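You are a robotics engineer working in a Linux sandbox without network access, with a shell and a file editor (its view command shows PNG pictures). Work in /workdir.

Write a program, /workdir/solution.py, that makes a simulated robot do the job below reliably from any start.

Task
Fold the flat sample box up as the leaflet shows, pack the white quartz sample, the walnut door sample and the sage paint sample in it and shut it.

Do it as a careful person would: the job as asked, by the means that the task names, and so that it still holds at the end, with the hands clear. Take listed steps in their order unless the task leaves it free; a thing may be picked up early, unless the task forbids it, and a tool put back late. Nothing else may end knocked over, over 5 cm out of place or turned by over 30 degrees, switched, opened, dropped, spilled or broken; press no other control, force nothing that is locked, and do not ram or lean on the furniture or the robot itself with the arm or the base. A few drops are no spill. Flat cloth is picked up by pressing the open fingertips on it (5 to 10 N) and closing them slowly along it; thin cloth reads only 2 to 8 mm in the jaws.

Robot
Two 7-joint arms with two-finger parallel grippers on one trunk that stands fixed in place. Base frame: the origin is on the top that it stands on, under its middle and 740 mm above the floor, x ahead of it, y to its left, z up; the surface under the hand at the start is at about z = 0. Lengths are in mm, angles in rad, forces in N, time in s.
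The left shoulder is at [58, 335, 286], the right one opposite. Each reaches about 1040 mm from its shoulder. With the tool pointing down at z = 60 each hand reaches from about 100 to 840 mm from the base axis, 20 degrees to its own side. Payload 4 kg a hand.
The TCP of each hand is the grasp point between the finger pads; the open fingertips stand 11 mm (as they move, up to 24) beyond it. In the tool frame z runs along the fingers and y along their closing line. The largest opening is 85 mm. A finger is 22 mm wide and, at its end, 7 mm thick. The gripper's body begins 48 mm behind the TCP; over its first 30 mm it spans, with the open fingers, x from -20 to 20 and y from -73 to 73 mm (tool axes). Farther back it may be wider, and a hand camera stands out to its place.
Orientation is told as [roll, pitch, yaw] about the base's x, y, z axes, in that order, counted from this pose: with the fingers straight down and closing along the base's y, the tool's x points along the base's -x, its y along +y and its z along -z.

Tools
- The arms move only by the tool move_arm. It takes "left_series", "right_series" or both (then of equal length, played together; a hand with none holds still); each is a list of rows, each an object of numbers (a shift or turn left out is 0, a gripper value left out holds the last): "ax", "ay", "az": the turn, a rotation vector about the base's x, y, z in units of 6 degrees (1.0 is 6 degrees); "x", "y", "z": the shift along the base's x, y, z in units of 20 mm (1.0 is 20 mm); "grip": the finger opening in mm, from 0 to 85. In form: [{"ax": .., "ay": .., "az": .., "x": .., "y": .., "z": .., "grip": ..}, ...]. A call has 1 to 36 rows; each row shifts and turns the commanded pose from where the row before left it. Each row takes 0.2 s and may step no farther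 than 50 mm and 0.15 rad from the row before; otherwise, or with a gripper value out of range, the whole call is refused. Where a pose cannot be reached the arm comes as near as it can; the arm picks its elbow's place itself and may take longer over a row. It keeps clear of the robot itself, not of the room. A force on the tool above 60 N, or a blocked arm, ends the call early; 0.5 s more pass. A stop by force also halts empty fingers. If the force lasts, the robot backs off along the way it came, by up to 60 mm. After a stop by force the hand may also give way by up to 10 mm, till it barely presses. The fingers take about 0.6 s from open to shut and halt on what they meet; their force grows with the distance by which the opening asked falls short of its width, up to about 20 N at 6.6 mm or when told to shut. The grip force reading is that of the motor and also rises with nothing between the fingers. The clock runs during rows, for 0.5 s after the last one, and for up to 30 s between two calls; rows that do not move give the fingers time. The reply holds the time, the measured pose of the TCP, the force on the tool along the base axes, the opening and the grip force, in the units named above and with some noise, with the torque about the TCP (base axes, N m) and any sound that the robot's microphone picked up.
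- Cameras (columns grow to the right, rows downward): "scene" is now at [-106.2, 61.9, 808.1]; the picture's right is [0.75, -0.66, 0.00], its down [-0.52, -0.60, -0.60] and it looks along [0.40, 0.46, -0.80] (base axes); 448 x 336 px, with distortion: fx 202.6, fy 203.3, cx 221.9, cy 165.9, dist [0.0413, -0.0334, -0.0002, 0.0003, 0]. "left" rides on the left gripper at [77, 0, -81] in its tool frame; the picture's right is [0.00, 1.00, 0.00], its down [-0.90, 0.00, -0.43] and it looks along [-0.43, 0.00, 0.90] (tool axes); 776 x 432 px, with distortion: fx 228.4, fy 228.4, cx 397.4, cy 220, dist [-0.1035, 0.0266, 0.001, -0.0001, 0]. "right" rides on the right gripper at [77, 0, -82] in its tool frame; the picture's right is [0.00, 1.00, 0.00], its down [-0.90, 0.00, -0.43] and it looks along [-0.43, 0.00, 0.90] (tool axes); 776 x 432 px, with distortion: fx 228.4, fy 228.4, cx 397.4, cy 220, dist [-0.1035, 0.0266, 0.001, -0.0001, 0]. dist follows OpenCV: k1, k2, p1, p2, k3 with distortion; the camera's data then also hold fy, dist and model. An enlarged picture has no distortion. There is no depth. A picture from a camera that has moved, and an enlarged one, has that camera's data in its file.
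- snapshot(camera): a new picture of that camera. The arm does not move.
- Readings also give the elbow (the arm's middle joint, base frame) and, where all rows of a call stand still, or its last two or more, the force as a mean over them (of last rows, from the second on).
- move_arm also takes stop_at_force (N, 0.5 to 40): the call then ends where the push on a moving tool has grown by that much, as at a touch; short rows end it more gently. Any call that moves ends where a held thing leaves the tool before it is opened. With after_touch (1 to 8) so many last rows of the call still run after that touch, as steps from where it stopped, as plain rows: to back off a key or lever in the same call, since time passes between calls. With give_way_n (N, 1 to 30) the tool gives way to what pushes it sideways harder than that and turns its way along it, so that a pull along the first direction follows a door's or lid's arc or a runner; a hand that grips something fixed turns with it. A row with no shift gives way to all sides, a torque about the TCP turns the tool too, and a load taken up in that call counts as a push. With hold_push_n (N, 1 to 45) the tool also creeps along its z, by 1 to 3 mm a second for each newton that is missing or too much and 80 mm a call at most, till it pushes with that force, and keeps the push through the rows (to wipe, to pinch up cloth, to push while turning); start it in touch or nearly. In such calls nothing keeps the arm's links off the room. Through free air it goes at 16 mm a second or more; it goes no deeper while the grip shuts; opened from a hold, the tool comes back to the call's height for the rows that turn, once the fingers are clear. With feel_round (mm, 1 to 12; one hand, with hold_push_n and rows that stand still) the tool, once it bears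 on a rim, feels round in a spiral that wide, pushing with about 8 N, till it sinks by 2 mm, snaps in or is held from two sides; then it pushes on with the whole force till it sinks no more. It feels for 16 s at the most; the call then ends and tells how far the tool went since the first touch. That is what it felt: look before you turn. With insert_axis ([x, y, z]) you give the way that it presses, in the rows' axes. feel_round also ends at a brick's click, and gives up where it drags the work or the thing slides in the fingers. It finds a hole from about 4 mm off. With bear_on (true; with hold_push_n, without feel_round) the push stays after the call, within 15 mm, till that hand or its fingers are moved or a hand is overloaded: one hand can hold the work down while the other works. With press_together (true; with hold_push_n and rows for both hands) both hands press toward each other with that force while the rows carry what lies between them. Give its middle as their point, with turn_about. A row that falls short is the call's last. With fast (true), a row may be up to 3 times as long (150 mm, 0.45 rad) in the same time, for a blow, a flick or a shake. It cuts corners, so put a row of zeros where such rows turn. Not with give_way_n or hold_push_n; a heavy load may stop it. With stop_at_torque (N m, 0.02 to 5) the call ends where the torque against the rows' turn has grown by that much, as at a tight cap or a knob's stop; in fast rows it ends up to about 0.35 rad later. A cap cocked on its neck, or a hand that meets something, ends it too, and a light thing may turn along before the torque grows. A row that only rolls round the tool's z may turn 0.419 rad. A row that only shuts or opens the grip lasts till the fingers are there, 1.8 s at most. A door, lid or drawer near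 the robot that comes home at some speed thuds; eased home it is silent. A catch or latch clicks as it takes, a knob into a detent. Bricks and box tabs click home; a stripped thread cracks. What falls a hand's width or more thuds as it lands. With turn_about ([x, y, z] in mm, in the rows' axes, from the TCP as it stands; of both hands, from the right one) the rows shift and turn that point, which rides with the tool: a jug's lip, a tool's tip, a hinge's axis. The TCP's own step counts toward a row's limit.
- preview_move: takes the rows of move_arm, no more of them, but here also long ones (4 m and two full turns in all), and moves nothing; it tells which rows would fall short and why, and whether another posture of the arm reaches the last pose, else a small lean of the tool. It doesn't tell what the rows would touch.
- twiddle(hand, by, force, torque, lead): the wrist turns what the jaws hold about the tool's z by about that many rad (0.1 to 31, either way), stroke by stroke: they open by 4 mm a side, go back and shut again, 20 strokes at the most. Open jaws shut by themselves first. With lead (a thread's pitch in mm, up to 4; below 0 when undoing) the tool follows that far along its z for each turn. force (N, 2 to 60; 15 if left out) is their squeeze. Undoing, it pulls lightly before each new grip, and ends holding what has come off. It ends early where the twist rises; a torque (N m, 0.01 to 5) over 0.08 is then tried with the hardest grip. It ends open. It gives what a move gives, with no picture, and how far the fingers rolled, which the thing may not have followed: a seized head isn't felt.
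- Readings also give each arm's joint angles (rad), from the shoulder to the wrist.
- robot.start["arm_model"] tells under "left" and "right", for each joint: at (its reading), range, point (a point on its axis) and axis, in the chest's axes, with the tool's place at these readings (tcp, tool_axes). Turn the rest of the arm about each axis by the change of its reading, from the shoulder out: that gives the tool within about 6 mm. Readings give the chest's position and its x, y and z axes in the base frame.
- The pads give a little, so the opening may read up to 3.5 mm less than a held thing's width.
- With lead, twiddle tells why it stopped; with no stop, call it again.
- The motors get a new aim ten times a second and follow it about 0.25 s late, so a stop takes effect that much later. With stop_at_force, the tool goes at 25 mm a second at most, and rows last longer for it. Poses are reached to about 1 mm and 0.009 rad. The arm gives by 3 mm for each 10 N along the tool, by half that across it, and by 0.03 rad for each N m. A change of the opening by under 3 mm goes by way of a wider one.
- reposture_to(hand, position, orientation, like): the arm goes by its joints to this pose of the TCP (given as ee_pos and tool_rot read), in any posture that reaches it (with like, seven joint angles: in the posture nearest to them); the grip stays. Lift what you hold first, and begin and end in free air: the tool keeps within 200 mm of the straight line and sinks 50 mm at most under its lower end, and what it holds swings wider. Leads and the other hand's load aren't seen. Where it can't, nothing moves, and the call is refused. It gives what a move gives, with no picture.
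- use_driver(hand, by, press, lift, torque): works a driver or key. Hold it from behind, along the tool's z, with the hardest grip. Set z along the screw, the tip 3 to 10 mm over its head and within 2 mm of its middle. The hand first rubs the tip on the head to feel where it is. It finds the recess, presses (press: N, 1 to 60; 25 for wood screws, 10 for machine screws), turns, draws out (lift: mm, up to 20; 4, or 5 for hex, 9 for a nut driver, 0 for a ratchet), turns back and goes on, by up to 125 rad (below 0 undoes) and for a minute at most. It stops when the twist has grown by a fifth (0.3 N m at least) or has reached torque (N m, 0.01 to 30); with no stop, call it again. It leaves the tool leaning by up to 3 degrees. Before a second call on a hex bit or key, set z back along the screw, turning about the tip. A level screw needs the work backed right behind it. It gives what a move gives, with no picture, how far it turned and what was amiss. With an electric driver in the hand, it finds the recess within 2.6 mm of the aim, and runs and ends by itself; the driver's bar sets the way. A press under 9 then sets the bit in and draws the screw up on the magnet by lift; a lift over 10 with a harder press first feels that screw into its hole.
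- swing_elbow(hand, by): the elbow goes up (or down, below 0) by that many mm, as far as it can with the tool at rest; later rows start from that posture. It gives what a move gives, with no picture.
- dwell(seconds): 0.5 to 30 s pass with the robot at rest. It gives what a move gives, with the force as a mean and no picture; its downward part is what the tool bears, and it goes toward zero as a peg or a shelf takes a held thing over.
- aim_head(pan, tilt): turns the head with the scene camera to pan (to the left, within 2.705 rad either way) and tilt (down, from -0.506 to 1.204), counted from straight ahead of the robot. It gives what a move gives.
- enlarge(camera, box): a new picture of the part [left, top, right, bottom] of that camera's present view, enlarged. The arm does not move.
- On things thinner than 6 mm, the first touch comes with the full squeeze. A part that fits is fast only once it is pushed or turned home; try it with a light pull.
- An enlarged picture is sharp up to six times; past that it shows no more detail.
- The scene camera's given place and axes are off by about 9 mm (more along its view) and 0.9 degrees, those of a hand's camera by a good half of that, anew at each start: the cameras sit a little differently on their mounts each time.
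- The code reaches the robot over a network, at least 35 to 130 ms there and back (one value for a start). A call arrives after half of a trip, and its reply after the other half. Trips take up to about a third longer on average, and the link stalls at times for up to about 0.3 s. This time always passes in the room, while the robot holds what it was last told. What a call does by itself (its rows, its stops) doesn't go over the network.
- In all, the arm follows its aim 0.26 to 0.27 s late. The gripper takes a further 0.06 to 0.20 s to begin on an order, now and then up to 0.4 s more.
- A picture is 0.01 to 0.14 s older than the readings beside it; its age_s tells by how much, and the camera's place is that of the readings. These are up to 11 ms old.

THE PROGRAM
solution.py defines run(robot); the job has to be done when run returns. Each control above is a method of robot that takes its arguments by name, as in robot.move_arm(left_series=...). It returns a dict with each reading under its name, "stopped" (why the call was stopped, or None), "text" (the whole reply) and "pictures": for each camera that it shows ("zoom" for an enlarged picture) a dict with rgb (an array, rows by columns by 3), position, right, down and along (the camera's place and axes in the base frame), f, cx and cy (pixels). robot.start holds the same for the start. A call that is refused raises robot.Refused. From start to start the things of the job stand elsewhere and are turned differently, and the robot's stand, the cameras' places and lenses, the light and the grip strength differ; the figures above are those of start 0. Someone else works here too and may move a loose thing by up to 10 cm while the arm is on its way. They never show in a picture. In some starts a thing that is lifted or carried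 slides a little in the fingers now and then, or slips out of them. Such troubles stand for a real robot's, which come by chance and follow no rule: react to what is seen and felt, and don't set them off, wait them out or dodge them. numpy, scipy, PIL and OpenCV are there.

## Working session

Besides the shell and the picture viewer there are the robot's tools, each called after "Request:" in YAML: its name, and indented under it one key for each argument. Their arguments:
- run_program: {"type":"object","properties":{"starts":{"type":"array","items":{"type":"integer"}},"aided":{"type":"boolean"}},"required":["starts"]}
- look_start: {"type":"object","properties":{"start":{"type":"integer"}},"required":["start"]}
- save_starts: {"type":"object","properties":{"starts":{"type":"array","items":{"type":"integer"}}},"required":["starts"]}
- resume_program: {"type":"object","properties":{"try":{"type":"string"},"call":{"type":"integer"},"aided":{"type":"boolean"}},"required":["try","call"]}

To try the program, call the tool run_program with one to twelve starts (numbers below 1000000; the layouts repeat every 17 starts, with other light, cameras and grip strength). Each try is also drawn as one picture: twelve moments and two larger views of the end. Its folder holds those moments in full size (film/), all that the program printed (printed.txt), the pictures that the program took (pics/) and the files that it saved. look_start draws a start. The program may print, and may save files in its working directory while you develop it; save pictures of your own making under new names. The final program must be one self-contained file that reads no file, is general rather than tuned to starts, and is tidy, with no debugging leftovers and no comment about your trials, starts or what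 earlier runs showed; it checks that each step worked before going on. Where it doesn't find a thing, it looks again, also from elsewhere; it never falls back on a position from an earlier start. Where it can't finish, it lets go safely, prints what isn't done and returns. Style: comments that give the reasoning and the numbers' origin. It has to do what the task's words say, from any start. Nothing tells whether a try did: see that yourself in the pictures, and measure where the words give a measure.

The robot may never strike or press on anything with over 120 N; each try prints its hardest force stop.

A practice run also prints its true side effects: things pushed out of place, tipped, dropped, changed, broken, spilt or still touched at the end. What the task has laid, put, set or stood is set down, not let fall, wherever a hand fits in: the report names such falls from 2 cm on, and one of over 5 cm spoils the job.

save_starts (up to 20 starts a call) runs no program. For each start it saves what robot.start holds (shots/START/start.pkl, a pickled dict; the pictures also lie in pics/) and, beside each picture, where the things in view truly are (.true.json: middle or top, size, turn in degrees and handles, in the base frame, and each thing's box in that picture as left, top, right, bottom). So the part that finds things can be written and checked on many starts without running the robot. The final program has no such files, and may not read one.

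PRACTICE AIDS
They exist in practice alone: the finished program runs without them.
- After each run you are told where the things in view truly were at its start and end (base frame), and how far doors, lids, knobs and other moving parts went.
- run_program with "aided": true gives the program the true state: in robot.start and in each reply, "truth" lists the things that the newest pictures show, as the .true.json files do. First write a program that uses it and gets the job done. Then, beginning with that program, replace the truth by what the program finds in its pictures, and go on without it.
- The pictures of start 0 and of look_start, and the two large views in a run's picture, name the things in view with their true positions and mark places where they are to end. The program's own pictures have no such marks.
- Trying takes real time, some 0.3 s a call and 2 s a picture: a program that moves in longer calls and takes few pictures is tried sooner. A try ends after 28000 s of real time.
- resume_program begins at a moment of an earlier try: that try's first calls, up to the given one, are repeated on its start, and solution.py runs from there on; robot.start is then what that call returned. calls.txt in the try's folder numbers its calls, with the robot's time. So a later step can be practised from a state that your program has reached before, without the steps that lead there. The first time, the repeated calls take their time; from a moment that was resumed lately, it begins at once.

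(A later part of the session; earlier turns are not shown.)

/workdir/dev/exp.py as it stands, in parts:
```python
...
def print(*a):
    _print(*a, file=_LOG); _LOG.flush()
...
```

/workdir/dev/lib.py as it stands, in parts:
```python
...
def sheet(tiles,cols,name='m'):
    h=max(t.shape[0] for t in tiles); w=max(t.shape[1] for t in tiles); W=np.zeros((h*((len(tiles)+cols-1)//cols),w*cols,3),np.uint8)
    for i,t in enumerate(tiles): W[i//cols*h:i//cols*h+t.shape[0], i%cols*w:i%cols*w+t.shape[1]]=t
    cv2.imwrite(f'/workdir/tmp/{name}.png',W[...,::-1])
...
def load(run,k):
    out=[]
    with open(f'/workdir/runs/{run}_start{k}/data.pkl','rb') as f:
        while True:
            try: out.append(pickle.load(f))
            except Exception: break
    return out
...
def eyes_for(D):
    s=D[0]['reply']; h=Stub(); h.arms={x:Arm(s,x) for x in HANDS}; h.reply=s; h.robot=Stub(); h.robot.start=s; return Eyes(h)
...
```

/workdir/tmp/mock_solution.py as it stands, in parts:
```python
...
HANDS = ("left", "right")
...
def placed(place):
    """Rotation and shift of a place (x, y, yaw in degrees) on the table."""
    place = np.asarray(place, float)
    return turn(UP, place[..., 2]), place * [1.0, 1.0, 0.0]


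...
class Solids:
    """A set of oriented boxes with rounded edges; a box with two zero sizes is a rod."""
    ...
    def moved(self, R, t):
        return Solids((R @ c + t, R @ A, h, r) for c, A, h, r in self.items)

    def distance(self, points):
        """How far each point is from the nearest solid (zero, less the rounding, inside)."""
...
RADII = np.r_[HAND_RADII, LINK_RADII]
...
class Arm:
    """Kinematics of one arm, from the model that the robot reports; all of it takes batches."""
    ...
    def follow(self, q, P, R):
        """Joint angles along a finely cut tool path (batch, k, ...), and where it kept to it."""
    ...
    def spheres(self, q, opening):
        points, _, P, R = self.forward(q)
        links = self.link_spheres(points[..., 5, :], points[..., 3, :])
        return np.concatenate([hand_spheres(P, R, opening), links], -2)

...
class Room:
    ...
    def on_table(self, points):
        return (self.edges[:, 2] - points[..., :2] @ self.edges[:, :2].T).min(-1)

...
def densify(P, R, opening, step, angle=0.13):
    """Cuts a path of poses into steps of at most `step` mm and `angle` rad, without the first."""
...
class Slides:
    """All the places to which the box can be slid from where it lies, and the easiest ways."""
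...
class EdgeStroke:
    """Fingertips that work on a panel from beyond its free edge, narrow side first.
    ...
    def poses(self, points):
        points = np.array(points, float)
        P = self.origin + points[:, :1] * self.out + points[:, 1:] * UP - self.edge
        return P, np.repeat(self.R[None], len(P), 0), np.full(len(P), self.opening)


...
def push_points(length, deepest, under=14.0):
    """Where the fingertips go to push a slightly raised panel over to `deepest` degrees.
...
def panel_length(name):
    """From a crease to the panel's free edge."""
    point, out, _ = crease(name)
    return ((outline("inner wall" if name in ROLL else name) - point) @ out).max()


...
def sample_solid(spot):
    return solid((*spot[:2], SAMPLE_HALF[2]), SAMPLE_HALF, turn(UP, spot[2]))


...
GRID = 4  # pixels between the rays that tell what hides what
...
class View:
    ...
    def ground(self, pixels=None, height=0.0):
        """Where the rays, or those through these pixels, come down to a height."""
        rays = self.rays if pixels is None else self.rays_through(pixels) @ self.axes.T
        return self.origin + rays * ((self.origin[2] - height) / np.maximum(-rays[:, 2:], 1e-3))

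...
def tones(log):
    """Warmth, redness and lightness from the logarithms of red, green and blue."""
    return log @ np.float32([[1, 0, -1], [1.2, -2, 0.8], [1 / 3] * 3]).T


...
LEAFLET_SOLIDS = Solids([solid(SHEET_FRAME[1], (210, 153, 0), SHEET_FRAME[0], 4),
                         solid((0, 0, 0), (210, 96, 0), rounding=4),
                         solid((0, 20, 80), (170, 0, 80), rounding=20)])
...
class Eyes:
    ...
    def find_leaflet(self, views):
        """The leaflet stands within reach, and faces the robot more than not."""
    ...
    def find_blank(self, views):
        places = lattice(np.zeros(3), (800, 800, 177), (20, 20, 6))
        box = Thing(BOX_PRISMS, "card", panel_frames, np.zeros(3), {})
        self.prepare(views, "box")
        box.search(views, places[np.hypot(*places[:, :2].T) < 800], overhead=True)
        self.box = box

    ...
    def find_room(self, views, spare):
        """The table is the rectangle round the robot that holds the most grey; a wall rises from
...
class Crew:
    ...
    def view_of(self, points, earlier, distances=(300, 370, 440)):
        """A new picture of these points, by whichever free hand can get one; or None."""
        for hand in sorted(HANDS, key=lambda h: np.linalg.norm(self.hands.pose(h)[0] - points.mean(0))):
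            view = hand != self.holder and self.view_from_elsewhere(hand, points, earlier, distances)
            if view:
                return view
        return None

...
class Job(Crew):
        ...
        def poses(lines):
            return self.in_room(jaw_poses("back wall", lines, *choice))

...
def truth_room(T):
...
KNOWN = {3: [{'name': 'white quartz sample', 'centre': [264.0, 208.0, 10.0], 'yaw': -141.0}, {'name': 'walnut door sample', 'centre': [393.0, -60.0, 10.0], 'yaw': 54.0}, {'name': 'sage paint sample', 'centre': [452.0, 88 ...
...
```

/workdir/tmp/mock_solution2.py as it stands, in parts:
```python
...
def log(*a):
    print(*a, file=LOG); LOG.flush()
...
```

```bash
cd /workdir; cat dev/src/40_plan.py; cat dev/src/10_geometry.py | sed -n 1,116p
```

```text
# --------------------------------------------------------------------------- planning

SWIVELS = (0.0, -0.45, 0.45)  # elbow places that are tried, in rad from its highest
MARGIN = 8.0  # least room (mm) between the spheres and the furniture
JOINT_MARGIN = 13.0  # least room to a joint's limit along a stroke, as mm at 150 mm from the joint
ARM_GAP = 14.0  # least room between the two arms
HOLD_FORCE = 40.0  # N with which one hand holds the box down, if its arm can bear that
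FAIR_SCORE = 30.0  # below this score of a step, the hands lean far or have little room

# The robot's own fixed parts: the arms' columns, the head's foot, its bracket, pole and head.
ROBOT_BODY = Solids([
    solid((60, 330, 145), (0, 0, 145), rounding=52),
    solid((60, -330, 145), (0, 0, 145), rounding=52),
    solid((0, 0, 30), (0, 0, 30), rounding=50),
    solid((-9, 0, 105), (76, 20, 15), rounding=10),
    solid((-79, 0, 452), (0, 0, 357), turn(EY, -13.1), 34),
    solid((-150, 0, 790), (0, 0, 0), rounding=150)])


def on_places(points, places):
    """Points of the box's frame in the room, for any batch of places."""
    R, t = placed(places)
    return points @ np.swapaxes(R, -1, -2) + t[..., None, :]


class Room:
    """What stands still: the furniture, the robot's body, and the table's free edges."""

    def __init__(self, furniture, edges):
        self.furniture, self.solids = furniture, furniture + ROBOT_BODY
        self.edges = np.array(edges, float)  # each: outward normal (x, y), distance from the origin

    def on_table(self, points):
        return (self.edges[:, 2] - points[..., :2] @ self.edges[:, :2].T).min(-1)

    def box_gap(self, points, places):
        """Room between the box and all this. Flat card passes under the robot's feet."""
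        high = points[points[:, 2] > 6]
        gap = self.furniture.distance(on_places(points, places)).min(-1)
        return np.minimum(gap, ROBOT_BODY.distance(on_places(high, places)).min(-1, initial=1e3))


def densify(P, R, opening, step, angle=0.13):
    """Cuts a path of poses into steps of at most `step` mm and `angle` rad, without the first."""
    opening = np.broadcast_to(np.asarray(opening, float), len(P))
    parts = [[], [], []]
    for k in range(1, len(P)):
        swing = rotvec(R[k] @ R[k - 1].T)
        count = int(np.ceil(max(np.linalg.norm(P[k] - P[k - 1]) / step,
                                np.linalg.norm(swing) / angle, 1)))
        t = np.arange(1, count + 1) / count
        parts[0].append(P[k - 1] + t[:, None] * (P[k] - P[k - 1]))
        parts[1].append(Rotation.from_rotvec(t[:, None] * swing).as_matrix() @ R[k - 1])
        parts[2].append(opening[k - 1] + t * (opening[k] - opening[k - 1]))
    return [np.concatenate(part) for part in parts]


class Ways:
    """The ways in which a hand could make one stroke: its key poses, in the frame of the work.

    `make(*choice)` gives the poses and openings for each of `choices`, (cost, choice) pairs.
    Ways in which the hand would meet the table or `beside` are left out at once.
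    """

    def __init__(self, make, choices, beside=Solids(), room=3.0):
        choices, self.beside = list(choices), beside
        P, R, opening = (np.array(a, float) for a in zip(*(make(*c) for _, c in choices)))
        balls = hand_spheres(P, R, opening)
        free = np.minimum(beside.distance(balls), balls[..., 2]) - HAND_RADII
        keep = np.flatnonzero(free[..., FINGER_SPHERES:].min((1, 2)) > room)
        self.P, self.R, self.opening, self.balls = P[keep], R[keep], opening[keep], balls[keep]
        self.tips = self.P + TIP * self.R[..., 2]
        self.cost = np.array([choices[i][0] for i in keep], float)
        self.choices = [choices[i][1] for i in keep]

    def rate(self, arm, place, room, raised, margin):
        """The ways open to an arm, best first: their numbers, swivels, scores and spheres."""
        R, t = placed(place)
        P, rot = self.P @ R.T + t, R @ self.R
        span = np.linalg.norm(P - arm.hand * rot[..., 2] - arm.shoulder, axis=-1)
        index = np.flatnonzero(((span > 243 + margin) & (span < 722 - margin)).all(1))
        balls = self.balls[index] @ R.T + t
        free = (room.distance(balls) - HAND_RADII).min((1, 2), initial=1e3)
        index, balls, free = (a[free > margin] for a in (index, balls, free))
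        found = []
        for swivel in SWIVELS:
            wrist, elbow, spare = arm.elbow(P[index], rot[index], swivel)
            links = arm.link_spheres(wrist, elbow)
            clear = np.minimum((room + raised).distance(links), links[..., 2]) - LINK_RADII
            least = np.minimum(free, np.minimum(clear.min(2), spare).min(1, initial=1e3))
            score = np.minimum(least, 30) - self.cost[index] - 8 * abs(swivel)
            found.append([a[least > margin] for a in (
                index, np.full(len(index), swivel), score, np.concatenate([balls, links], -2))])
        found = [np.concatenate(a) for a in zip(*found)]
        order = np.argsort(-found[2], kind="stable")
        return [a[order] for a in found]

    def path(self, index, place):
        R, t = placed(place)
        return self.P[index] @ R.T + t, R @ self.R[index], self.opening[index]


class Step:
    """One piece of work: what the working hand does, and where the other may hold the box down."""

    def __init__(self, work, hold, stages, footing, shove=None, workers=HANDS):
        self.work, self.hold, self.workers = work, hold, workers
        self.raised = raised_solids(stages[0])  # standing panels, which the arms have to pass
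        self.points = np.vstack([box_points(angles, 40.0) for angles in stages])
        self.footing = footing  # points that have to be over the table
        self.shove = shove  # the force (box's frame) that the work puts on the box, if it matters

    def rate_work(self, arms, worker, place, room, margin):
        return self.work.rate(arms[worker], place, room, self.raised.moved(*placed(place)), margin)

    def spare_hold(self, arm, place, ways, holds):
        """By how much (N) friction outdoes the shove, for these ways and holds.

        The table and the holding fingers each hold 0.4 of the push; less off the shove's line,
        since the box then turns.
        """
        size = np.linalg.norm(self.shove)
        across = np.cross(UP, self.shove / size)
        offset = np.abs(self.work.tips[ways, 1, None] - self.hold.tips[holds, -1]) @ np.abs(across)
        push = np.minimum(arm.bearable(on_places(self.hold.P[holds, -1], place)), HOLD_FORCE)
        return 0.8 * push / (1 + offset / 110) - size

    def pairs(self, arms, place, room, margin=MARGIN, most=10):
        """Who does what and how, best first: (score, worker, way, swivel, hold, swivel)."""
        raised = self.raised.moved(*placed(place))
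        found = []
        for worker in self.workers:
            ways, swivels, scores, balls = self.rate_work(arms, worker, place, room, margin)
            if not len(ways):
                continue
            if self.hold is None:
                found += [(s + 55, worker, w, v, None, None)
                          for w, v, s in zip(ways, swivels, scores)]
                continue
            holds = self.hold.rate(arms[OTHER[worker]], place, room, raised, margin)
            if not len(holds[0]):
                continue
            # A spread of each hand's ways is compared, to keep the table of gaps small.
            mine, theirs = spread(len(ways), most), spread(len(holds[0]), 6 * most)
            swept = balls[mine].reshape(len(mine), -1, 3)
            gaps = gap_between(swept, np.tile(RADII, balls.shape[1]), holds[3][theirs, -1], RADII)
            total = scores[mine, None] + holds[2][theirs] + 0.5 * np.minimum(gaps, 50)
            fits = gaps > ARM_GAP + margin - MARGIN
            if self.shove is not None:
                spare = self.spare_hold(arms[OTHER[worker]], place, ways[mine], holds[0][theirs])
                total, fits = total - 2 * np.clip(10 - spare, 0, None), fits & (spare > 1)
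            for i, j in zip(*np.nonzero(fits)):
                found.append((total[i, j], worker, ways[mine[i]], swivels[mine[i]],
                              holds[0][theirs[j]], holds[1][theirs[j]]))
        return sorted(found, key=lambda pair: -pair[0])

    def score(self, arms, place, room, margin=MARGIN, most=10):
        """How well the step can be done with the box in this place; None if not at all."""
        if (room.box_gap(self.points, place) < margin - 4
                or room.on_table(on_places(self.footing, place)).min() < margin):
            return None
        pairs = self.pairs(arms, place, room.solids, margin, most)
        return pairs[0][0] if pairs else None


def spread(count, most):
    """At most `most` indices below `count`, thickest near the start."""
    if count <= most:
        return np.arange(count)
    t = np.arange(most)
    return t + ((count - most) * (t / (most - 1)) ** 2).astype(int)


def posture_room(arm, q, opening, around, working=False):
    """Least room (mm) of postures to the table, `around`, the joints' ends and the arm itself."""
    balls = arm.spheres(q, opening)
    height = balls[..., 2].copy()
    if working:
        height[..., :len(HAND_RADII)] = 1e3  # the hand's own height is part of the stroke
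    free = np.minimum(around.distance(balls), height) - RADII
    hand, upper = balls[..., :len(HAND_RADII) - 2, None, :], balls[..., None, -len(UPPER_ARM):, :]
    own = np.linalg.norm(hand - upper, axis=-1) - HAND_RADII[:-2, None] - RADII[-len(UPPER_ARM):]
    return np.minimum(np.minimum(free.min(-1), own.min((-1, -2))), arm.joint_room(q))


def arm_solids(arm, q, opening):
    """An arm at rest as an obstacle to the other one."""
    return Solids(solid(c, (0, 0, 0), rounding=r + ARM_GAP - MARGIN)
                  for c, r in zip(arm.spheres(q, opening), RADII))


def joint_line(a, b, step=0.05):
    return np.linspace(a, b, int(np.abs(b - a).max() / step) + 2)


def find_route(arm, start, goal, room_of, rng):
    """Joint waypoints round everything that room_of sees, or None: two trees grown to meet."""
    ends = room_of(np.array([start, goal])) - 1.5

    def free(a, b):
        # Away from its ends a route keeps twice the usual room, since it is driven fast.
        line = joint_line(a, b)
        gone = np.stack([np.abs(line - q).max(1) for q in (start, goal)], 1)
        return (room_of(line) > np.minimum(ends + 40 * gone, 2 * MARGIN).min(1)).all()

    def raised(q, by):
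        _, _, P, R = arm.forward(q)
        P = P + np.linspace(0, by, 8)[:, None] * UP
        return arm.follow(q, P, np.broadcast_to(R, (8, 3, 3)))[0][-1]

    if free(start, goal):
        return [start, goal]
    trees = [[(start, None)], [(goal, None)]]
    for tree in trees:  # straight up is nearly always the way out
        for by in (70, 70, 80, 80):
            higher = raised(tree[-1][0], by)
            if free(tree[-1][0], higher):
                tree.append((higher, len(tree) - 1))

    def branch(tree, i):
        return [] if i is None else branch(tree, tree[i][1]) + [tree[i][0]]

    def meeting():
        for i, j in sorted(itertools.product(*(range(len(t)) for t in trees)), key=sum):
            yield i, j
        for n in range(900):
            side = n % 2
            aim = start + rng.random() * (goal - start) + rng.normal(0, 0.3 + n / 600, 7)
            near = int(np.argmin([np.abs(q - aim).max() for q, _ in trees[side]]))
            base = trees[side][near][0]
            new = base + (aim - base) * min(1, 0.5 / np.abs(aim - base).max())
            if free(base, new):
                trees[side].append((new, near))
                other = int(np.argmin([np.abs(q - new).max() for q, _ in trees[1 - side]]))
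                yield (other, len(trees[1]) - 1) if side else (len(trees[0]) - 1, other)

    for i, j in meeting():
        if free(trees[0][i][0], trees[1][j][0]):
            route = branch(trees[0], i) + branch(trees[1], j)[::-1]
            short = [0]
            while short[-1] < len(route) - 1:
                short.append(next(k for k in range(len(route) - 1, short[-1], -1)
                                  if k == short[-1] + 1 or free(route[short[-1]], route[k])))
            return [route[k] for k in short]
    return None


class Slides:
    """All the places to which the box can be slid from where it lies, and the easiest ways."""

    CELL, TURN = 20.0, 7.5
    ARM = 3.5  # mm of travel that count as much as a degree of turn
    FLOOR = np.array([(x, y, 0) for x in (-60, 60) for y in (-60, 60)], float)

    def __init__(self, room, arms, angles, place, samples):
        self.room, self.arms, self.samples = room, arms, samples
        self.points = box_points(angles, 36.0)
        self.grips = np.array([crease(wall)[0] for wall in standing_walls(angles)]).reshape(-1, 3)
        count = self.count = np.array([61, 61, round(360 / self.TURN)])
        origin = (30, 30, 0)
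        cells = np.stack(np.indices(count), -1) - origin
        self.places = (place + cells * [self.CELL, self.CELL, self.TURN]).reshape(-1, 3)
        self.start = np.ravel_multi_index(origin, count)
        middles = self.places * [1, 1, 0]
        maybe = np.flatnonzero((room.on_table(middles) > 60)
                               & (room.furniture.distance(middles) > FLOOR_Y))
        self.gaps, self.tolls = np.full(len(self.places), -99.0), np.ones(len(self.places))
        for part in np.array_split(maybe, len(maybe) // 4000 + 1):
            self.gaps[part] = self.gap(self.places[part])
            self.tolls[part] = self.toll(self.places[part], self.gaps[part])
        self.least = min(4.0, self.gaps[self.start] - 1.5)  # it may begin nearly touching something
        number, rows, columns, costs = np.arange(len(self.gaps)).reshape(count), [], [], []
        for move in itertools.product((-1, 0, 1), repeat=3):
            if move > (0, 0, 0):
                inner = (slice(1, -1), slice(1, -1))
                a, b = number[inner].ravel(), np.roll(number, move, (0, 1, 2))[inner].ravel()
                free = np.minimum(self.gaps[a], self.gaps[b]) > self.least
                length = np.linalg.norm(np.multiply(move, [self.CELL, self.CELL, self.TURN * self.ARM]))
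                rows.append(a[free])
                columns.append(b[free])
                costs.append(length * (self.tolls[a[free]] + self.tolls[b[free]]) / 2)
        graph = sparse.csr_matrix((np.concatenate(costs), (np.concatenate(rows), np.concatenate(columns))),
                                  shape=(len(self.gaps),) * 2)
        self.costs, self.before = csgraph.dijkstra(graph, False, self.start, True)

    def toll(self, places, gaps):
        """The cost of a mm of way: more where room is scarce, where a sample lies, and where no
        hand could stand upright over a wall to hold it."""
        grips = on_places(self.grips, places)
        clear = np.min([self.room.solids.distance(grips + z * UP) - 55 for z in (130, 300)], 0)
        spans = np.array([np.linalg.norm((grips - arm.shoulder)[..., :2], axis=-1)
                          for arm in self.arms.values()])
        ease = np.minimum(np.minimum(spans - 260, 690 - spans).max(0), clear).max(-1, initial=-200)
        met = self.samples.distance(on_places(self.points * [1, 1, 0], places)).min(-1) < 22
        return (1 + np.clip(30 - gaps, 0, None) ** 2 / 60 + 40 * (gaps < 4) + 1.5 * met
                + np.clip(-ease / 15, 0, None) ** 2)

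    def gap(self, places):
        footing = self.room.on_table(on_places(self.FLOOR, places)).min(-1)
        return np.minimum(self.room.box_gap(self.points, places), footing)

    def line(self, a, b):
        size = np.linalg.norm((b - a) * [1, 1, self.ARM])
        return np.linspace(a, b, int(size / 15) + 2)

    def path(self, index):
        """The way to a place, straightened where that costs no more, and finely cut."""
        def no_worse(i, j):
            line = self.line(places[i], places[j])
            gaps = self.gap(line)
            return (gaps.min() > min(self.gaps[cells[i:j + 1]].min() - 2, 22)
                    and self.toll(line, gaps).mean() < self.tolls[cells[i:j + 1]].mean() * 1.2 + 0.5)

        cells = [index]
        while cells[0] != self.start:
            cells.insert(0, self.before[cells[0]])
        places = self.places[cells]
        places[:, 2] = np.degrees(np.unwrap(np.radians(places[:, 2])))
        path, i = [places[:1]], 0
        while i < len(cells) - 1:
            j = next(j for j in range(len(cells) - 1, i, -1) if j == i + 1 or no_worse(i, j))
            path.append(self.line(places[i], places[j])[1:])
            i = j
        return np.vstack(path)

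    def best_for(self, steps, shunned, rng):
        """Places that suit the first step and as many after it as can be, the best ones first.

        Places are drawn by lot until some dozens suit; from the best of these it climbs on.
        """
        worth = {}

        def rate(index):
            if index not in worth:
                place, scores = self.places[index], []
                for step in steps if allowed[index] else ():
                    score = step.score(self.arms, place, self.room, 2 * MARGIN, 6)
                    if score is None or scores and score < FAIR_SCORE:
                        break
                    scores.append(score)
                worth[index] = (7 * len(scores) + min(scores) + np.mean(scores) / 2
                                - self.costs[index] / 60 if scores else -np.inf)
            return worth[index]

        def near(place):
            apart = np.abs(self.places - place)
            return (apart[:, :2].max(1) < 50) & (np.abs(wrap(apart[:, 2])) < 20)

        allowed = np.isfinite(self.costs) & (self.gaps > 14)
        for place in shunned:
            allowed &= ~near(place)
        lots = np.flatnonzero(allowed)
        lots = lots[np.argsort(rng.random(len(lots)) * (self.costs[lots] + 600))]
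        suited = list(itertools.islice((i for i in lots[:3000] if rate(i) > -np.inf), 70))
        steps_round = np.vstack([np.eye(3, dtype=int), -np.eye(3, dtype=int)])
        for best in sorted(suited, key=rate)[-3:]:
            for stride in (2, 2, 2, 1, 1):
                cells = np.unravel_index(best, self.count) + stride * steps_round
                best = max([best, *np.ravel_multi_index(cells.T, self.count, ("clip", "clip", "wrap"))],
                           key=rate)
        for index in sorted(worth, key=rate, reverse=True):
            if allowed[index] and rate(index) > -np.inf:
                allowed &= ~near(self.places[index])
                yield index
import itertools
import re

import cv2
import numpy as np
from scipy import ndimage, optimize, sparse, spatial
from scipy.sparse import csgraph
from scipy.spatial.transform import Rotation

HANDS = ("left", "right")
CAMERAS = ("scene",) + HANDS
OTHER = {"left": "right", "right": "left"}
EX, EY, UP = np.eye(3)
TOOL_DOWN = np.diag([-1.0, 1.0, -1.0])  # the tool's axes where tool_rot reads zero


class Trouble(Exception):
    """A step did not work; the caller may try it again or give up."""


class OutOfReach(Trouble):
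    """A step cannot be done with the box where it lies."""


class NoRoute(OutOfReach):
    """An arm cannot get to a posture from where it is."""


class Moved(Trouble):
    """A thing is not where it was when the hand set out for it."""


# --------------------------------------------------------------------------- geometry

def unit(v):
    return v / np.maximum(np.linalg.norm(v, axis=-1, keepdims=True), 1e-9)


def turn(axis, degrees):
    """Rotation matrices about one axis, by one angle or by an array of them."""
    x, y, z = np.asarray(axis, float) / np.linalg.norm(axis)
    cross = np.array([[0, -z, y], [z, 0, -x], [-y, x, 0]])
    angle = np.radians(np.asarray(degrees, float))[..., None, None]
    return np.eye(3) + np.sin(angle) * cross + (1 - np.cos(angle)) * (cross @ cross)


def rotvec(R):
    return Rotation.from_matrix(R.reshape(-1, 3, 3)).as_rotvec().reshape(R.shape[:-2] + (3,))


def tool_axes(z, y):
    """The tool's rotation with the fingers along z, closing as nearly along y as can be."""
    z = unit(np.asarray(z, float))
    y = unit(y - z * (z @ y))
    return np.column_stack([np.cross(y, z), y, z])


def wrap(degrees, period=360.0):
    return (degrees + period / 2) % period - period / 2


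def placed(place):
    """Rotation and shift of a place (x, y, yaw in degrees) on the table."""
    place = np.asarray(place, float)
    return turn(UP, place[..., 2]), place * [1.0, 1.0, 0.0]


def outside(frame, place):
    """A place that is given relative to the place `frame`, in the room."""
    return placed(frame)[0] @ place + frame


def inside(frame, place):
    return placed(frame)[0].T @ (place - frame)


def misplacement(a, b):
    """How far two places are apart, in mm; a degree counts as 2 mm."""
    return np.hypot(np.linalg.norm((a - b)[:2]), 2 * wrap((a - b)[2]))


class Solids:
    """A set of oriented boxes with rounded edges; a box with two zero sizes is a rod."""

    def __init__(self, items=()):
        self.items = list(items)  # each: middle, axes (columns), half sizes, rounding

    def __add__(self, other):
        return Solids(self.items + other.items)

    def moved(self, R, t):
        return Solids((R @ c + t, R @ A, h, r) for c, A, h, r in self.items)

    def distance(self, points):
        """How far each point is from the nearest solid (zero, less the rounding, inside)."""
        flat = np.ascontiguousarray(points.reshape(-1, 3).T, np.float32)
        best = np.full(flat.shape[1], 1e4, np.float32)
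        for c, A, half, rounding in self.items:
            q = np.abs(np.float32(A.T) @ flat - np.float32(A.T @ c)[:, None])
            q = np.maximum(q - np.float32(half)[:, None], 0)
            np.minimum(best, np.sqrt((q * q).sum(0)) - rounding, out=best)
        return best.reshape(points.shape[:-1])


def solid(middle, half, axes=np.eye(3), rounding=0.0):
    return np.asarray(middle, float), axes, np.asarray(half, float), rounding


def gap_between(a, radii_a, b, radii_b):
    """Smallest gap between sphere sets a (n, s, 3) and b (m, t, 3), as an n by m table."""
    fa, fb = np.float32(a.reshape(-1, 3)), np.float32(np.swapaxes(b, 0, 1))
    own, best = (fa * fa).sum(1), np.full((len(b), len(fa)), 1e4, np.float32)
    for centres, radius in zip(fb, np.float32(radii_b)):
        squared = centres @ (-2 * fa.T) + own + (centres * centres).sum(1)[:, None]
        np.minimum(best, np.sqrt(np.abs(squared)) - radius, out=best)
    return (best.reshape(len(b), len(a), -1) - np.float32(radii_a)).min(2).T
```

```bash
cd /workdir; cat > dev/t_b.py <<'E'
from dev.lib import *
def show(k,t):
    D=load('063',k); d=[d for d in D if d['tag']=='TROUBLE' and abs(d['time']-t)<2][0]; st=d['state']; r=st['reply']
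    arms={h:Arm(st['start'],h) for h in HANDS}; B={}
    print(k,st['edges'],st['leaflet'],d['truth']['sample box leaflet']['centre'],d['truth']['sample box leaflet']['yaw'], st['place'], {n:round(a) for n,a in st['angles'].items()})
    for h in HANDS:
        q=np.array(r[h+'_joint angles']); B[h]=b=arms[h].spheres(q,r[h+'_grip_width']); print(h,np.round(q,2).tolist(),r[h+'_ee_pos'],r[h+'_elbow'])
        for i,it in enumerate(st['furniture']):
            g=Solids([it]).distance(b)-RADII; print('  furn',i,g.argmin()-len(RADII),round(g.min()), np.round(g[-5:]))
    g=np.linalg.norm(B['left'][:,None]-B['right'],axis=-1)-RADII[:,None]-RADII; print('arms',np.unravel_index(g.argmin(),g.shape),g.min())
show(40,703); show(37,368)
E
dev/py dev/t_b.py; grep -n -E "^(28[5-9]|29[0-9]) " runs/063_start40/calls.txt; ls runs/063_start37/film
```

```text
40 [[  0.7   0.7 900. ]
 [ -0.7  -0.7 396. ]
 [ -0.7   0.7 260. ]
 [  0.7  -0.7 436. ]] [ 341.3  -50.1 -136.6] [344.0, -49.0, 133.0] -137.0 [308.3 358.6 -94. ] {'right side': 89, 'right front ear': 92, 'right back ear': 88, 'left side': 94, 'left front ear': 90, 'left back ear': 91, 'front wall': 36, 'wall top': 1}
left [-0.76, 0.8, -0.03, 2.17, -0.63, 0.79, -0.17] [309.1, 374.8, 27.7] [273.4, 545.1, 579.4]
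  furn 0 -23 451 [561. 569. 571. 571. 569.]
  furn 1 -31 219 [570. 543. 513. 485. 457.]
  furn 2 -31 220 [642. 600. 556. 515. 476.]
  furn 3 -31 326 [594. 559. 522. 491. 464.]
right [0.15, 0.57, -1.3, 1.72, 1.06, 0.46, 0.41] [344.0, 231.3, 370.9] [282.9, -306.6, 642.3]
  furn 0 -5 -47 [-47. -15.  11.  35.  57.]
  furn 1 -1 130 [323. 269. 213. 165. 130.]
  furn 2 -32 352 [578. 526. 470. 415. 362.]
  furn 3 -1 222 [419. 367. 314. 264. 222.]
arms (np.int64(31), np.int64(15)) 172.91406683987472
37 [[  -0.1    1.  1204. ]
 [   0.1   -1.   916. ]
 [  -1.    -0.1  100. ]
 [   1.     0.1  628. ]] [ 463.  -364.  -105.7] [462.0, -364.0, 133.0] -105.0 [ 162.2 -112.    96.5] {'right side': 14, 'right front ear': -44, 'right back ear': -2}
left [1.09, 0.81, -0.69, 1.82, 0.62, 0.73, 0.93] [51.8, -121.5, 48.9] [204.6, 64.3, 577.5]
  furn 0 -5 352 [352. 381. 404. 425. 443.]
  furn 1 -15 328 [475. 496. 516. 536. 556.]
  furn 2 -15 328 [585. 575. 567. 564. 568.]
  furn 3 -15 395 [512. 523. 537. 556. 581.]
right [0.61, 0.57, -0.06, 2.38, -0.26, 0.37, -0.31] [225.5, -154.6, 28.5] [250.2, -204.1, 639.3]
  furn 0 -17 287 [331. 372. 408. 442. 474.]
  furn 1 -17 107 [418. 399. 382. 372. 361.]
  furn 2 -17 115 [592. 549. 502. 457. 415.]
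  furn 3 -17 167 [468. 439. 409. 385. 366.]
arms (np.int64(17), np.int64(17)) 71.27658131695688
285:285 682.5 s move_arm
286:286 684.8 s move_arm
287:287 685.6 s reposture_to
288:288 685.7 s snapshot
289:289 687.2 s move_arm
290:290 690.8 s move_arm
291:291 693.0 s move_arm
292:292 701.4 s move_arm
293:293 702.7 s move_arm
294:294 704.4 s move_arm
295:295 705.5 s move_arm
296:296 706.3 s move_arm
297:297 707.9 s move_arm
298:298 707.9 s snapshot
299:299 709.5 s move_arm
00_0s.png
01_126s.png
02_427s.png
03_758s.png
04_984s.png
05_1478s.png
06_1822s.png
07_2127s.png
08_2277s.png
09_2466s.png
10_2517s.png
11_2750s.png
```

```bash
cd /workdir; cat > dev/t_c.py <<'E'
from dev.lib import *
D=load('063',37); st=[d for d in D if d['tag']=='TROUBLE'][1]['state']; arms={h:Arm(st['start'],h) for h in HANDS}
V=[d for d in D if d['tag']=='view' and 220<d['time']<372]
print([(d['time'],d['camera']) for d in V])
r=[d for d in V if d['time']>350][0]['hands']
place=st['place']; Rr,t=placed(place)
e=EdgeStroke('right side',0,0,1); pts=push_points(panel_length('right side'),168); P,R,o=e.poses([(pts[0][0],78),(pts[0][0],12)]+pts)
P,R,o=densify(P@Rr.T+t,Rr@R,o,7.)
q,k=arms['left'].follow(np.array(r['left_joint angles']),P,R)
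bl=arms['left'].spheres(q,0); br=arms['right'].spheres(np.array(r['right_joint angles']),0)
g=np.linalg.norm(bl[:,:,None]-br,axis=-1)-RADII[:,None]-RADII
for i in range(10,len(P),2): print(i-10,Rr.T@(P[i]-t),np.unravel_index(g[i].argmin(),g[i].shape),round(g[i].min()))
print(r['right_tool_rot'],r['left_tool_rot'])
ims=[cv2.imdecode(d['reply']['pictures'][d['camera']]['rgb'],1) for d in V if 300<d['time']<370]
sheet([cv2.resize(i,(582,324)) for i in ims[:9]],3)
E
dev/py dev/t_c.py
```

```text
[(223.4, 'left'), (223.4, 'right'), (233.3, 'left'), (245.3, 'left'), (263.4, 'right'), (282.3, 'left'), (282.3, 'right'), (301.6, 'left'), (301.6, 'right'), (313.8, 'left'), (325.1, 'left'), (342.0, 'right'), (356.1, 'left'), (356.1, 'right'), (371.3, 'left')]
0 [  0.  166.5  31. ] (np.int64(22), np.int64(31)) 103
2 [  0.  160.5  26. ] (np.int64(22), np.int64(31)) 102
4 [  0.  148.5  26. ] (np.int64(22), np.int64(31)) 96
6 [ -0.  145.4  35.2] (np.int64(22), np.int64(31)) 92
8 [ -0.  141.4  42.7] (np.int64(22), np.int64(31)) 89
10 [ -0.  136.2  48.3] (np.int64(22), np.int64(31)) 85
12 [ -0.  130.2  53. ] (np.int64(22), np.int64(31)) 82
14 [ -0.  123.4  56.8] (np.int64(22), np.int64(31)) 79
16 [  0.  115.8  59.5] (np.int64(22), np.int64(31)) 76
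18 [  0.  104.8  61.5] (np.int64(17), np.int64(17)) 71
20 [ 0.  93.8 60.5] (np.int64(17), np.int64(17)) 62
22 [-0.  83.6 56.2] (np.int64(17), np.int64(17)) 52
24 [-0.  75.2 49.1] (np.int64(17), np.int64(17)) 44
26 [-0.  69.4 39.7] (np.int64(17), np.int64(17)) 38
[-0.005, -0.23, -3.025] [0.002, 0.0, 0.112]
```

View /workdir/tmp/m.png

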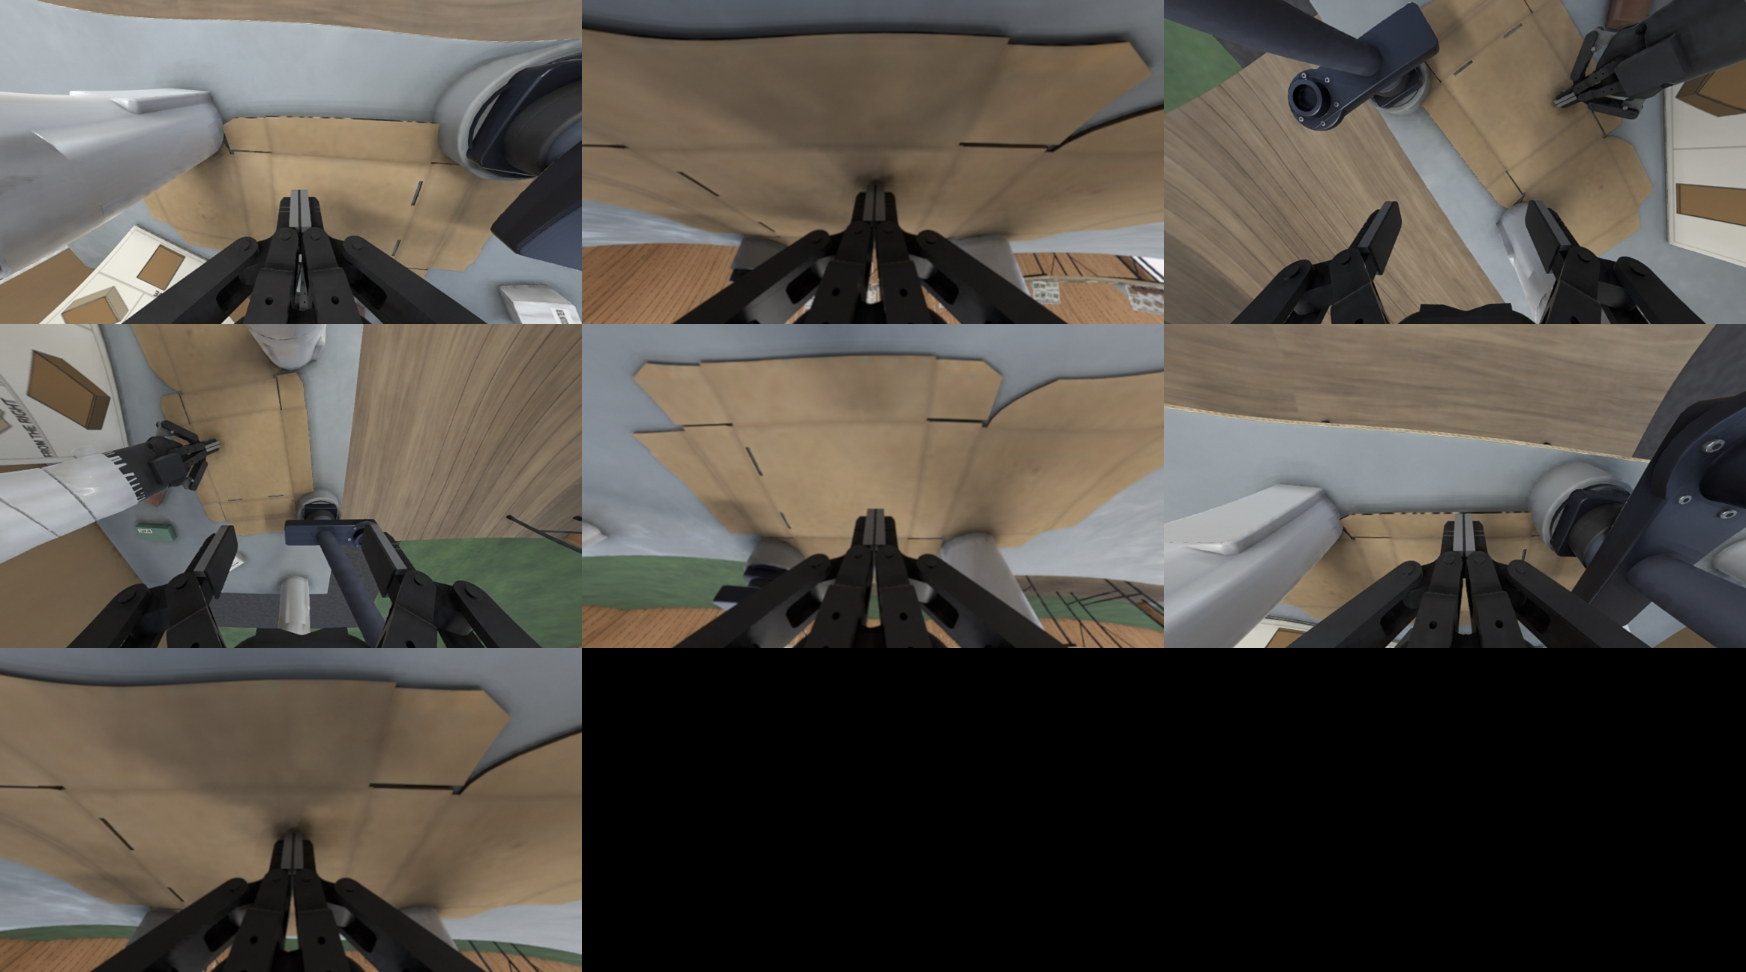

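```bash
cd /workdir; cp -r dev/src tmp/src_v6; wc dev/mock.py dev/mock2.py; cat dev/mockall.sh dev/build.sh; sed -n 1,200p dev/mock.py | cut -c1-220 | head -120
```

```text
   86   680  5794 dev/mock.py
   90   897  7092 dev/mock2.py
  176  1577 12886 total
#!/bin/bash
# usage: mockall.sh starts...
cd /workdir; cat dev/src/*.py dev/truthroom.py > tmp/mock_solution.py
printf '%s\n' "$@" | xargs -P2 -I{} sh -c 'python3 dev/mock.py {} 2>&1 | tail -4' 
#!/bin/bash
# usage: build.sh [extra dev files...]
cd /workdir; cat dev/src/*.py "$@" > solution.py; python3 -m py_compile solution.py
"""Kinematic stand-in for the robot: catches code errors and planning dead ends offline."""
import os; os.environ['OMP_NUM_THREADS']=os.environ['OPENBLAS_NUM_THREADS']='1'
import copy, pickle, json, sys, time, glob
os.chdir('/workdir/tmp')
src = open('/workdir/tmp/mock_solution.py').read()
G = {'__name__': 'solution'}; exec(compile(src, '/workdir/tmp/mock_solution.py', 'exec'), G); globals().update({k: v for k, v in G.items() if k != '__name__'})
np.set_printoptions(suppress=True, precision=1, linewidth=200)
class Mock:
    class Refused(Exception): pass
    def __init__(s, k):
        s.start = pickle.load(open(f'/workdir/shots/{k}/start.pkl', 'rb')); s.T = {}; s.k = k
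        for c in ('scene', 'left', 'right'):
            for x in json.load(open(f'/workdir/shots/{k}/pics/000_{c}.true.json'))['things']: s.T[x['name']] = x
        s.start['truth'] = list(s.T.values()); s.start.setdefault('text', '')
        s.arms = {h: Arm(s.start, h) for h in HANDS}; s.q = {h: np.array(s.start[h+'_joint angles']) for h in HANDS}
        s.w = {h: 85. for h in HANDS}; s.F = {h: np.zeros(3) for h in HANDS}; s.t = 0; s.calls = 0
    def set(s, name, a):
        n = 'flat sample box '+name; s.T[n] = {**s.T.get(n, {'name': n}), 'now': a}
    def reply(s, stopped=None):
        s.calls += 1; r = {'stopped': stopped, 'text': stopped or '', 'time_s': s.t, 'truth': list(s.T.values()), 'pictures': {}}
        for h in HANDS:
            _, _, P, R = s.arms[h].forward(s.q[h])
            r.update({h+'_ee_pos': P, h+'_tool_rot': Rotation.from_matrix(R@TOOL_DOWN).as_euler('xyz'), h+'_joint angles': s.q[h], h+'_ft_force': s.F[h], h+'_grip_width': s.w[h]})
        return r
    def move_arm(s, left_series=None, right_series=None, **o):
        why = None
        for h, rows in (('left', left_series), ('right', right_series)):
            if not rows: continue
            assert len(rows) <= 36
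            _, _, P, R = s.arms[h].forward(s.q[h])
            for r in rows:
                d = 20*np.array([r.get(k, 0) for k in 'xyz']); v = np.radians(6)*np.array([r.get('a'+k, 0) for k in 'xyz'])
                assert np.linalg.norm(d) <= 50 and np.linalg.norm(v) <= 0.15 or o.get('fast'), (d, v)
                P = P+d; R = Rotation.from_rotvec(v).as_matrix()@R
                for _ in range(6): s.q[h], e = s.arms[h].step(s.q[h], P, R)
                if e > 0.004 or s.arms[h].joint_room(s.q[h]) < 0: why = 'out of reach (mock)'
                if 'grip' in r: assert 0 <= r['grip'] <= 85; s.w[h] = r['grip'] or s.held
            s.F[h] = UP*o.get('hold_push_n', 0)
        s.t += 0.2*len(left_series or right_series)+0.6
        return s.reply(why or ('touch' if 'stop_at_force' in o and s.touch else None))
    touch = False; held = 0
    def reposture_to(s, hand, position, orientation, like):
        s.t += 0.8+2.86*np.abs(np.array(like)-s.q[hand]).max(); s.q[hand] = np.array(like); return s.reply()
    def snapshot(s, camera): return s.reply()
    def dwell(s, seconds): s.t += seconds; return s.reply()
def install(m, verbose=False):
    """Lets the mock's world follow what the program means to do."""
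    out = []
    def survey(self):
        e, T = self.seen, m.T
        for t in KNOWN.get(m.k % 17, []): T.setdefault(t['name'], t)
        e.room, _, m.wall = truth_room(T); b = T['flat sample box']
        e.box = Thing(BOX_PRISMS, 'card', panel_frames, [*b['centre'][:2], b['yaw'] - 90], {})
        e.loose = {n: np.array([*T[n]['centre'][:2], T[n]['yaw']], float) for n in BERTHS}
        for h in HANDS: self.hands.shift(h, max(OVER_LEAFLET - self.hands.pose(h)[0][2], 0) * UP, step=25.0)
    def trace(self, *a):
        if verbose: print(*a)
        if a[0] == '==': out.append(f"{a[1][:2]}{m.t:.0f}"); m.state = snapshot(self)
        if a[0] == 'way': out[-1] += a[1][0]; self.hands.clicks += 2 * (self.todo[0][0] == 'seat')
        if a[0] == 'TROUBLE':
            out.append(f'!!{a[1]}')
            if sum(o.startswith('!!') for o in out) == 1: pickle.dump((snapshot(self), m.state), open(f'fail{m.k}.pkl', 'wb'))
    def snapshot(job):
        e = job.seen; return copy.deepcopy((m.q, m.w, m.F, job.todo, job.holder, e.place, e.angles, e.loose, e.packed, e.heights, job.hands.clicks))
    def slide(self, *a):
        m.held = 3; r = inner['slide'](self, *a); m.held = 0; x, y, w = self.seen.place
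        out.append(f'[{(x+y)*.707:.0f},{(x-y)*.707:.0f},{wrap(w-45):.0f}]' if m.wall < 500 else f'[{x:.0f},{y:.0f},{w:.0f}]'); return r
    def carry(self, name, hand, *a):
        m.held = 47; r = inner['carry'](self, name, hand, *a); m.held = 0
        if r: out.append(f'({name[:2]}{hand[0]}{"" if a[-1] else "^"})')
        return r
    Job.survey, Job.trace, Job.slide, Job.carry, Job.note = survey, trace, slide, carry, lambda *a: None
    Eyes.view = lambda *a: 1; Eyes.follow_box = Eyes.follow_sample = lambda *a: True; Eyes.is_gone = lambda *a: False; Eyes.head_views = lambda *a: []
    Job.lift_edge = lambda *a: 60; Job.find_missing = lambda s: s.missing.clear()
    return out
inner = dict(slide=Job.slide, carry=Job.carry)
def failed(k, before=False):
    """The job as it stood at its first failure."""
    m = Mock(k); install(m, True); job = Job(m); job.survey(); e = job.seen
    m.q, m.w, m.F, job.todo, job.holder, e.box.place, e.box.angles, e.loose, e.packed, e.heights, job.hands.clicks = pickle.load(open(f'fail{k}.pkl', 'rb'))[before]
    h = job.hands; h.reply = m.reply(); h.aim = {x: h.pose(x) for x in HANDS}; h.grip = dict(m.w); m.state = None
    return m, job
if __name__ == '__main__':
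    for k in map(int, sys.argv[1:]):
        m = Mock(k); t0 = time.time(); out = install(m); G['print'] = lambda s: out.append(s[:60])
        G['run'](m); print(k, ' '.join(out), f'calls {m.calls} cpu {time.time()-t0:.0f}', flush=True)
```

```bash
cd /workdir; cat > dev/t_mem.py <<'E'
from dev.lib import *
import tracemalloc, resource
rss=lambda: resource.getrusage(0).ru_maxrss//1024
print('import',rss())
D=[d for d in load('063',35) if d['tag']=='view'][:6]; e=eyes_for(D); print('data',rss())
tracemalloc.start()
def T(n,f):
    tracemalloc.reset_peak(); t=time.time(); r=f(); c,p=tracemalloc.get_traced_memory(); print(n,c>>20,p>>20,rss(),round(time.time()-t,1)); return r
V=T('views',lambda:[view_of(e,d) for d in D])
T('leaflet',lambda:e.find_leaflet(V)); T('blank',lambda:e.find_blank(V)); T('room',lambda:e.find_room(V,20.))
arms=e.hands.arms; ang={'right side':90}
s=T('slides',lambda:Slides(e.room,arms,ang,np.array([200,100,90.]),Solids([sample_solid([400,0,0])])))
E
dev/py dev/t_mem.py
```

```text
import 93
data 98
views 35 65 170 0.3
leaflet 40 205 410 8.7
blank 40 378 667 17.6
room 40 105 667 0.7
slides 49 110 667 1.5
```

```bash
cd /workdir; cat > dev/t_room0.py <<'E'
from dev.lib import *
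import os
def surveys():
    for f in sorted(glob.glob('/workdir/runs/06[1-9]_start*/data.pkl')):
        run,k=f.split('/')[-2].split('_start'); k=int(k); D=load(run,k)
        V=[d for d in D if d['tag'] in('view','survey')]
        st=[d for d in D if d['tag'] in('==','state')]
        V=[d for d in V if not st or d.get('time',0)<=st[0].get('time',1e9)]
        if len(V)>=6: yield run,k,V
if __name__=='__main__':
  for run,k,V in surveys():
    e=eyes_for(V); vs=[view_of(e,d) for d in V[:6]]; T=V[5]['truth']
    for t in KNOWN[k%17 if k%17!=13 else 12]: T.setdefault(t['name'],t)
    room=truth_room(T)[0]; out=[]
    for v in vs[3:]:
        g=v.ground(); on=room.on_table(g); tone=tones(v.log[::GRID,::GRID]).reshape(-1,3)
        grey=np.isinf(v.robot)&(np.abs(tone[:,0])<.35)&(np.abs(tone[:,1])<.16)&(np.linalg.norm(g,axis=1)<1300)&(LEAFLET_SOLIDS.moved(*placed([*T['sample box leaflet']['centre'][:2],T['sample box leaflet']['yaw']])).distance(g)>150)
        out.append((tone[grey&(on>20)],tone[grey&(on<-110)]))
    a,b=(np.vstack(x) for x in zip(*out)); m=np.median(a,0)
    print(run,k,k%17,'table',np.round(m,2).tolist(),np.round(np.percentile(a[:,2],[3,10,90])-m[2],2).tolist(),'off',len(b),np.round(np.median(b,0)-m,2).tolist(),np.round(np.percentile(b[:,2],[10,90])-m[2],2).tolist(),'est',np.round(e.greys['scene']-m,2).tolist())
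E
dev/py dev/t_room0.py
```

```text
061 0 0 table [0.009999999776482582, -0.05000000074505806, 4.829999923706055] [-0.32, -0.23, 0.19] off 5948 [0.2800000011920929, 0.05000000074505806, -0.14000000059604645] [-0.57, 0.04] est [-0.029999999329447746, -0.009999999776482582, -0.12999999523162842]
061 11 11 table [-0.029999999329447746, -0.05000000074505806, 5.059999942779541] [-0.31, -0.24, 0.19] off 6192 [0.3400000035762787, 0.03999999910593033, -0.17000000178813934] [-0.46, -0.03] est [-0.0, -0.0, -0.14000000059604645]
061 2 2 table [0.07000000029802322, -0.029999999329447746, 4.989999771118164] [-0.29, -0.23, 0.15] off 2538 [0.07000000029802322, 0.029999999329447746, -0.23000000417232513] [-0.69, 0.21] est [-0.019999999552965164, -0.0, -0.10999999940395355]
061 4 4 table [0.05000000074505806, -0.07000000029802322, 4.889999866485596] [-0.36, -0.22, 0.17] off 2571 [0.10000000149011612, 0.05999999865889549, -0.23000000417232513] [-0.75, 0.24] est [-0.029999999329447746, -0.0, -0.14000000059604645]
061 7 7 table [0.009999999776482582, -0.019999999552965164, 4.909999847412109] [-0.27, -0.16, 0.15] off 1802 [0.05000000074505806, 0.03999999910593033, -0.2800000011920929] [-0.62, 0.26] est [-0.009999999776482582, -0.0, -0.14000000059604645]
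061 9 9 table [-0.029999999329447746, -0.03999999910593033, 5.010000228881836] [-0.37, -0.3, 0.15] off 5259 [0.3499999940395355, 0.03999999910593033, -0.23999999463558197] [-0.58, -0.07] est [-0.009999999776482582, -0.0, -0.18000000715255737]
063 30 13 table [0.05999999865889549, -0.0, 4.920000076293945] [-0.37, -0.24, 0.19] off 2307 [0.03999999910593033, 0.07000000029802322, -0.3700000047683716] [-0.9, 0.21] est [-0.009999999776482582, -0.0, -0.1899999976158142]
063 34 0 table [-0.03999999910593033, -0.03999999910593033, 4.769999980926514] [-0.38, -0.23, 0.18] off 7044 [0.3100000023841858, 0.05000000074505806, -0.17000000178813934] [-0.55, -0.03] est [-0.019999999552965164, -0.0, -0.15000000596046448]
063 35 1 table [-0.029999999329447746, -0.05000000074505806, 4.920000076293945] [-0.2, -0.13, 0.24] off 3547 [0.019999999552965164, 0.05000000074505806, -0.6000000238418579] [-0.68, -0.04] est [-0.0, -0.0, -0.3199999928474426]
063 36 2 table [-0.05999999865889549, -0.05999999865889549, 4.909999847412109] [-0.32, -0.19, 0.2] off 6951 [0.3199999928474426, 0.05000000074505806, -0.17000000178813934] [-0.56, -0.0] est [-0.009999999776482582, -0.009999999776482582, -0.10999999940395355]
063 37 3 table [-0.07999999821186066, -0.03999999910593033, 4.849999904632568] [-0.29, -0.14, 0.17] off 6349 [0.3499999940395355, 0.05000000074505806, -0.20000000298023224] [-0.6, -0.01] est [-0.019999999552965164, -0.0, -0.27000001072883606]
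063 38 4 table [-0.009999999776482582, -0.029999999329447746, 4.699999809265137] [-0.36, -0.22, 0.19] off 4230 [0.3100000023841858, 0.05000000074505806, -0.17000000178813934] [-0.68, 0.17] est [-0.009999999776482582, -0.009999999776482582, -0.14000000059604645]
063 39 5 table [-0.05999999865889549, -0.029999999329447746, 4.78000020980835] [-0.36, -0.27, 0.18] off 6559 [0.36000001430511475, 0.05000000074505806, -0.20000000298023224] [-0.57, -0.02] est [-0.009999999776482582, -0.009999999776482582, -0.18000000715255737]
063 40 6 table [-0.029999999329447746, -0.029999999329447746, 4.96999979019165] [-0.26, -0.21, 0.15] off 5036 [0.3499999940395355, 0.05000000074505806, -0.1899999976158142] [-0.55, -0.04] est [-0.0, -0.0, -0.12999999523162842]
063 42 8 table [-0.029999999329447746, -0.05999999865889549, 5.050000190734863] [-0.45, -0.27, 0.16] off 6617 [0.3199999928474426, 0.03999999910593033, -0.2199999988079071] [-0.62, -0.08] est [-0.019999999552965164, -0.0, -0.18000000715255737]
063 45 11 table [0.029999999329447746, -0.019999999552965164, 4.96999979019165] [-0.3, -0.22, 0.18] off 3177 [0.17000000178813934, 0.03999999910593033, -0.1599999964237213] [-0.66, 0.21] est [-0.009999999776482582, -0.0, -0.1599999964237213]
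063 46 12 table [0.09000000357627869, 0.009999999776482582, 5.099999904632568] [-0.4, -0.32, 0.18] off 1830 [0.029999999329447746, 0.05000000074505806, -0.5] [-0.99, 0.17] est [-0.009999999776482582, -0.0, -0.20000000298023224]
063 49 15 table [0.09000000357627869, -0.019999999552965164, 5.010000228881836] [-0.27, -0.18, 0.19] off 2157 [0.03999999910593033, 0.05999999865889549, -0.2199999988079071] [-0.69, 0.27] est [-0.019999999552965164, -0.0, -0.12999999523162842]
```

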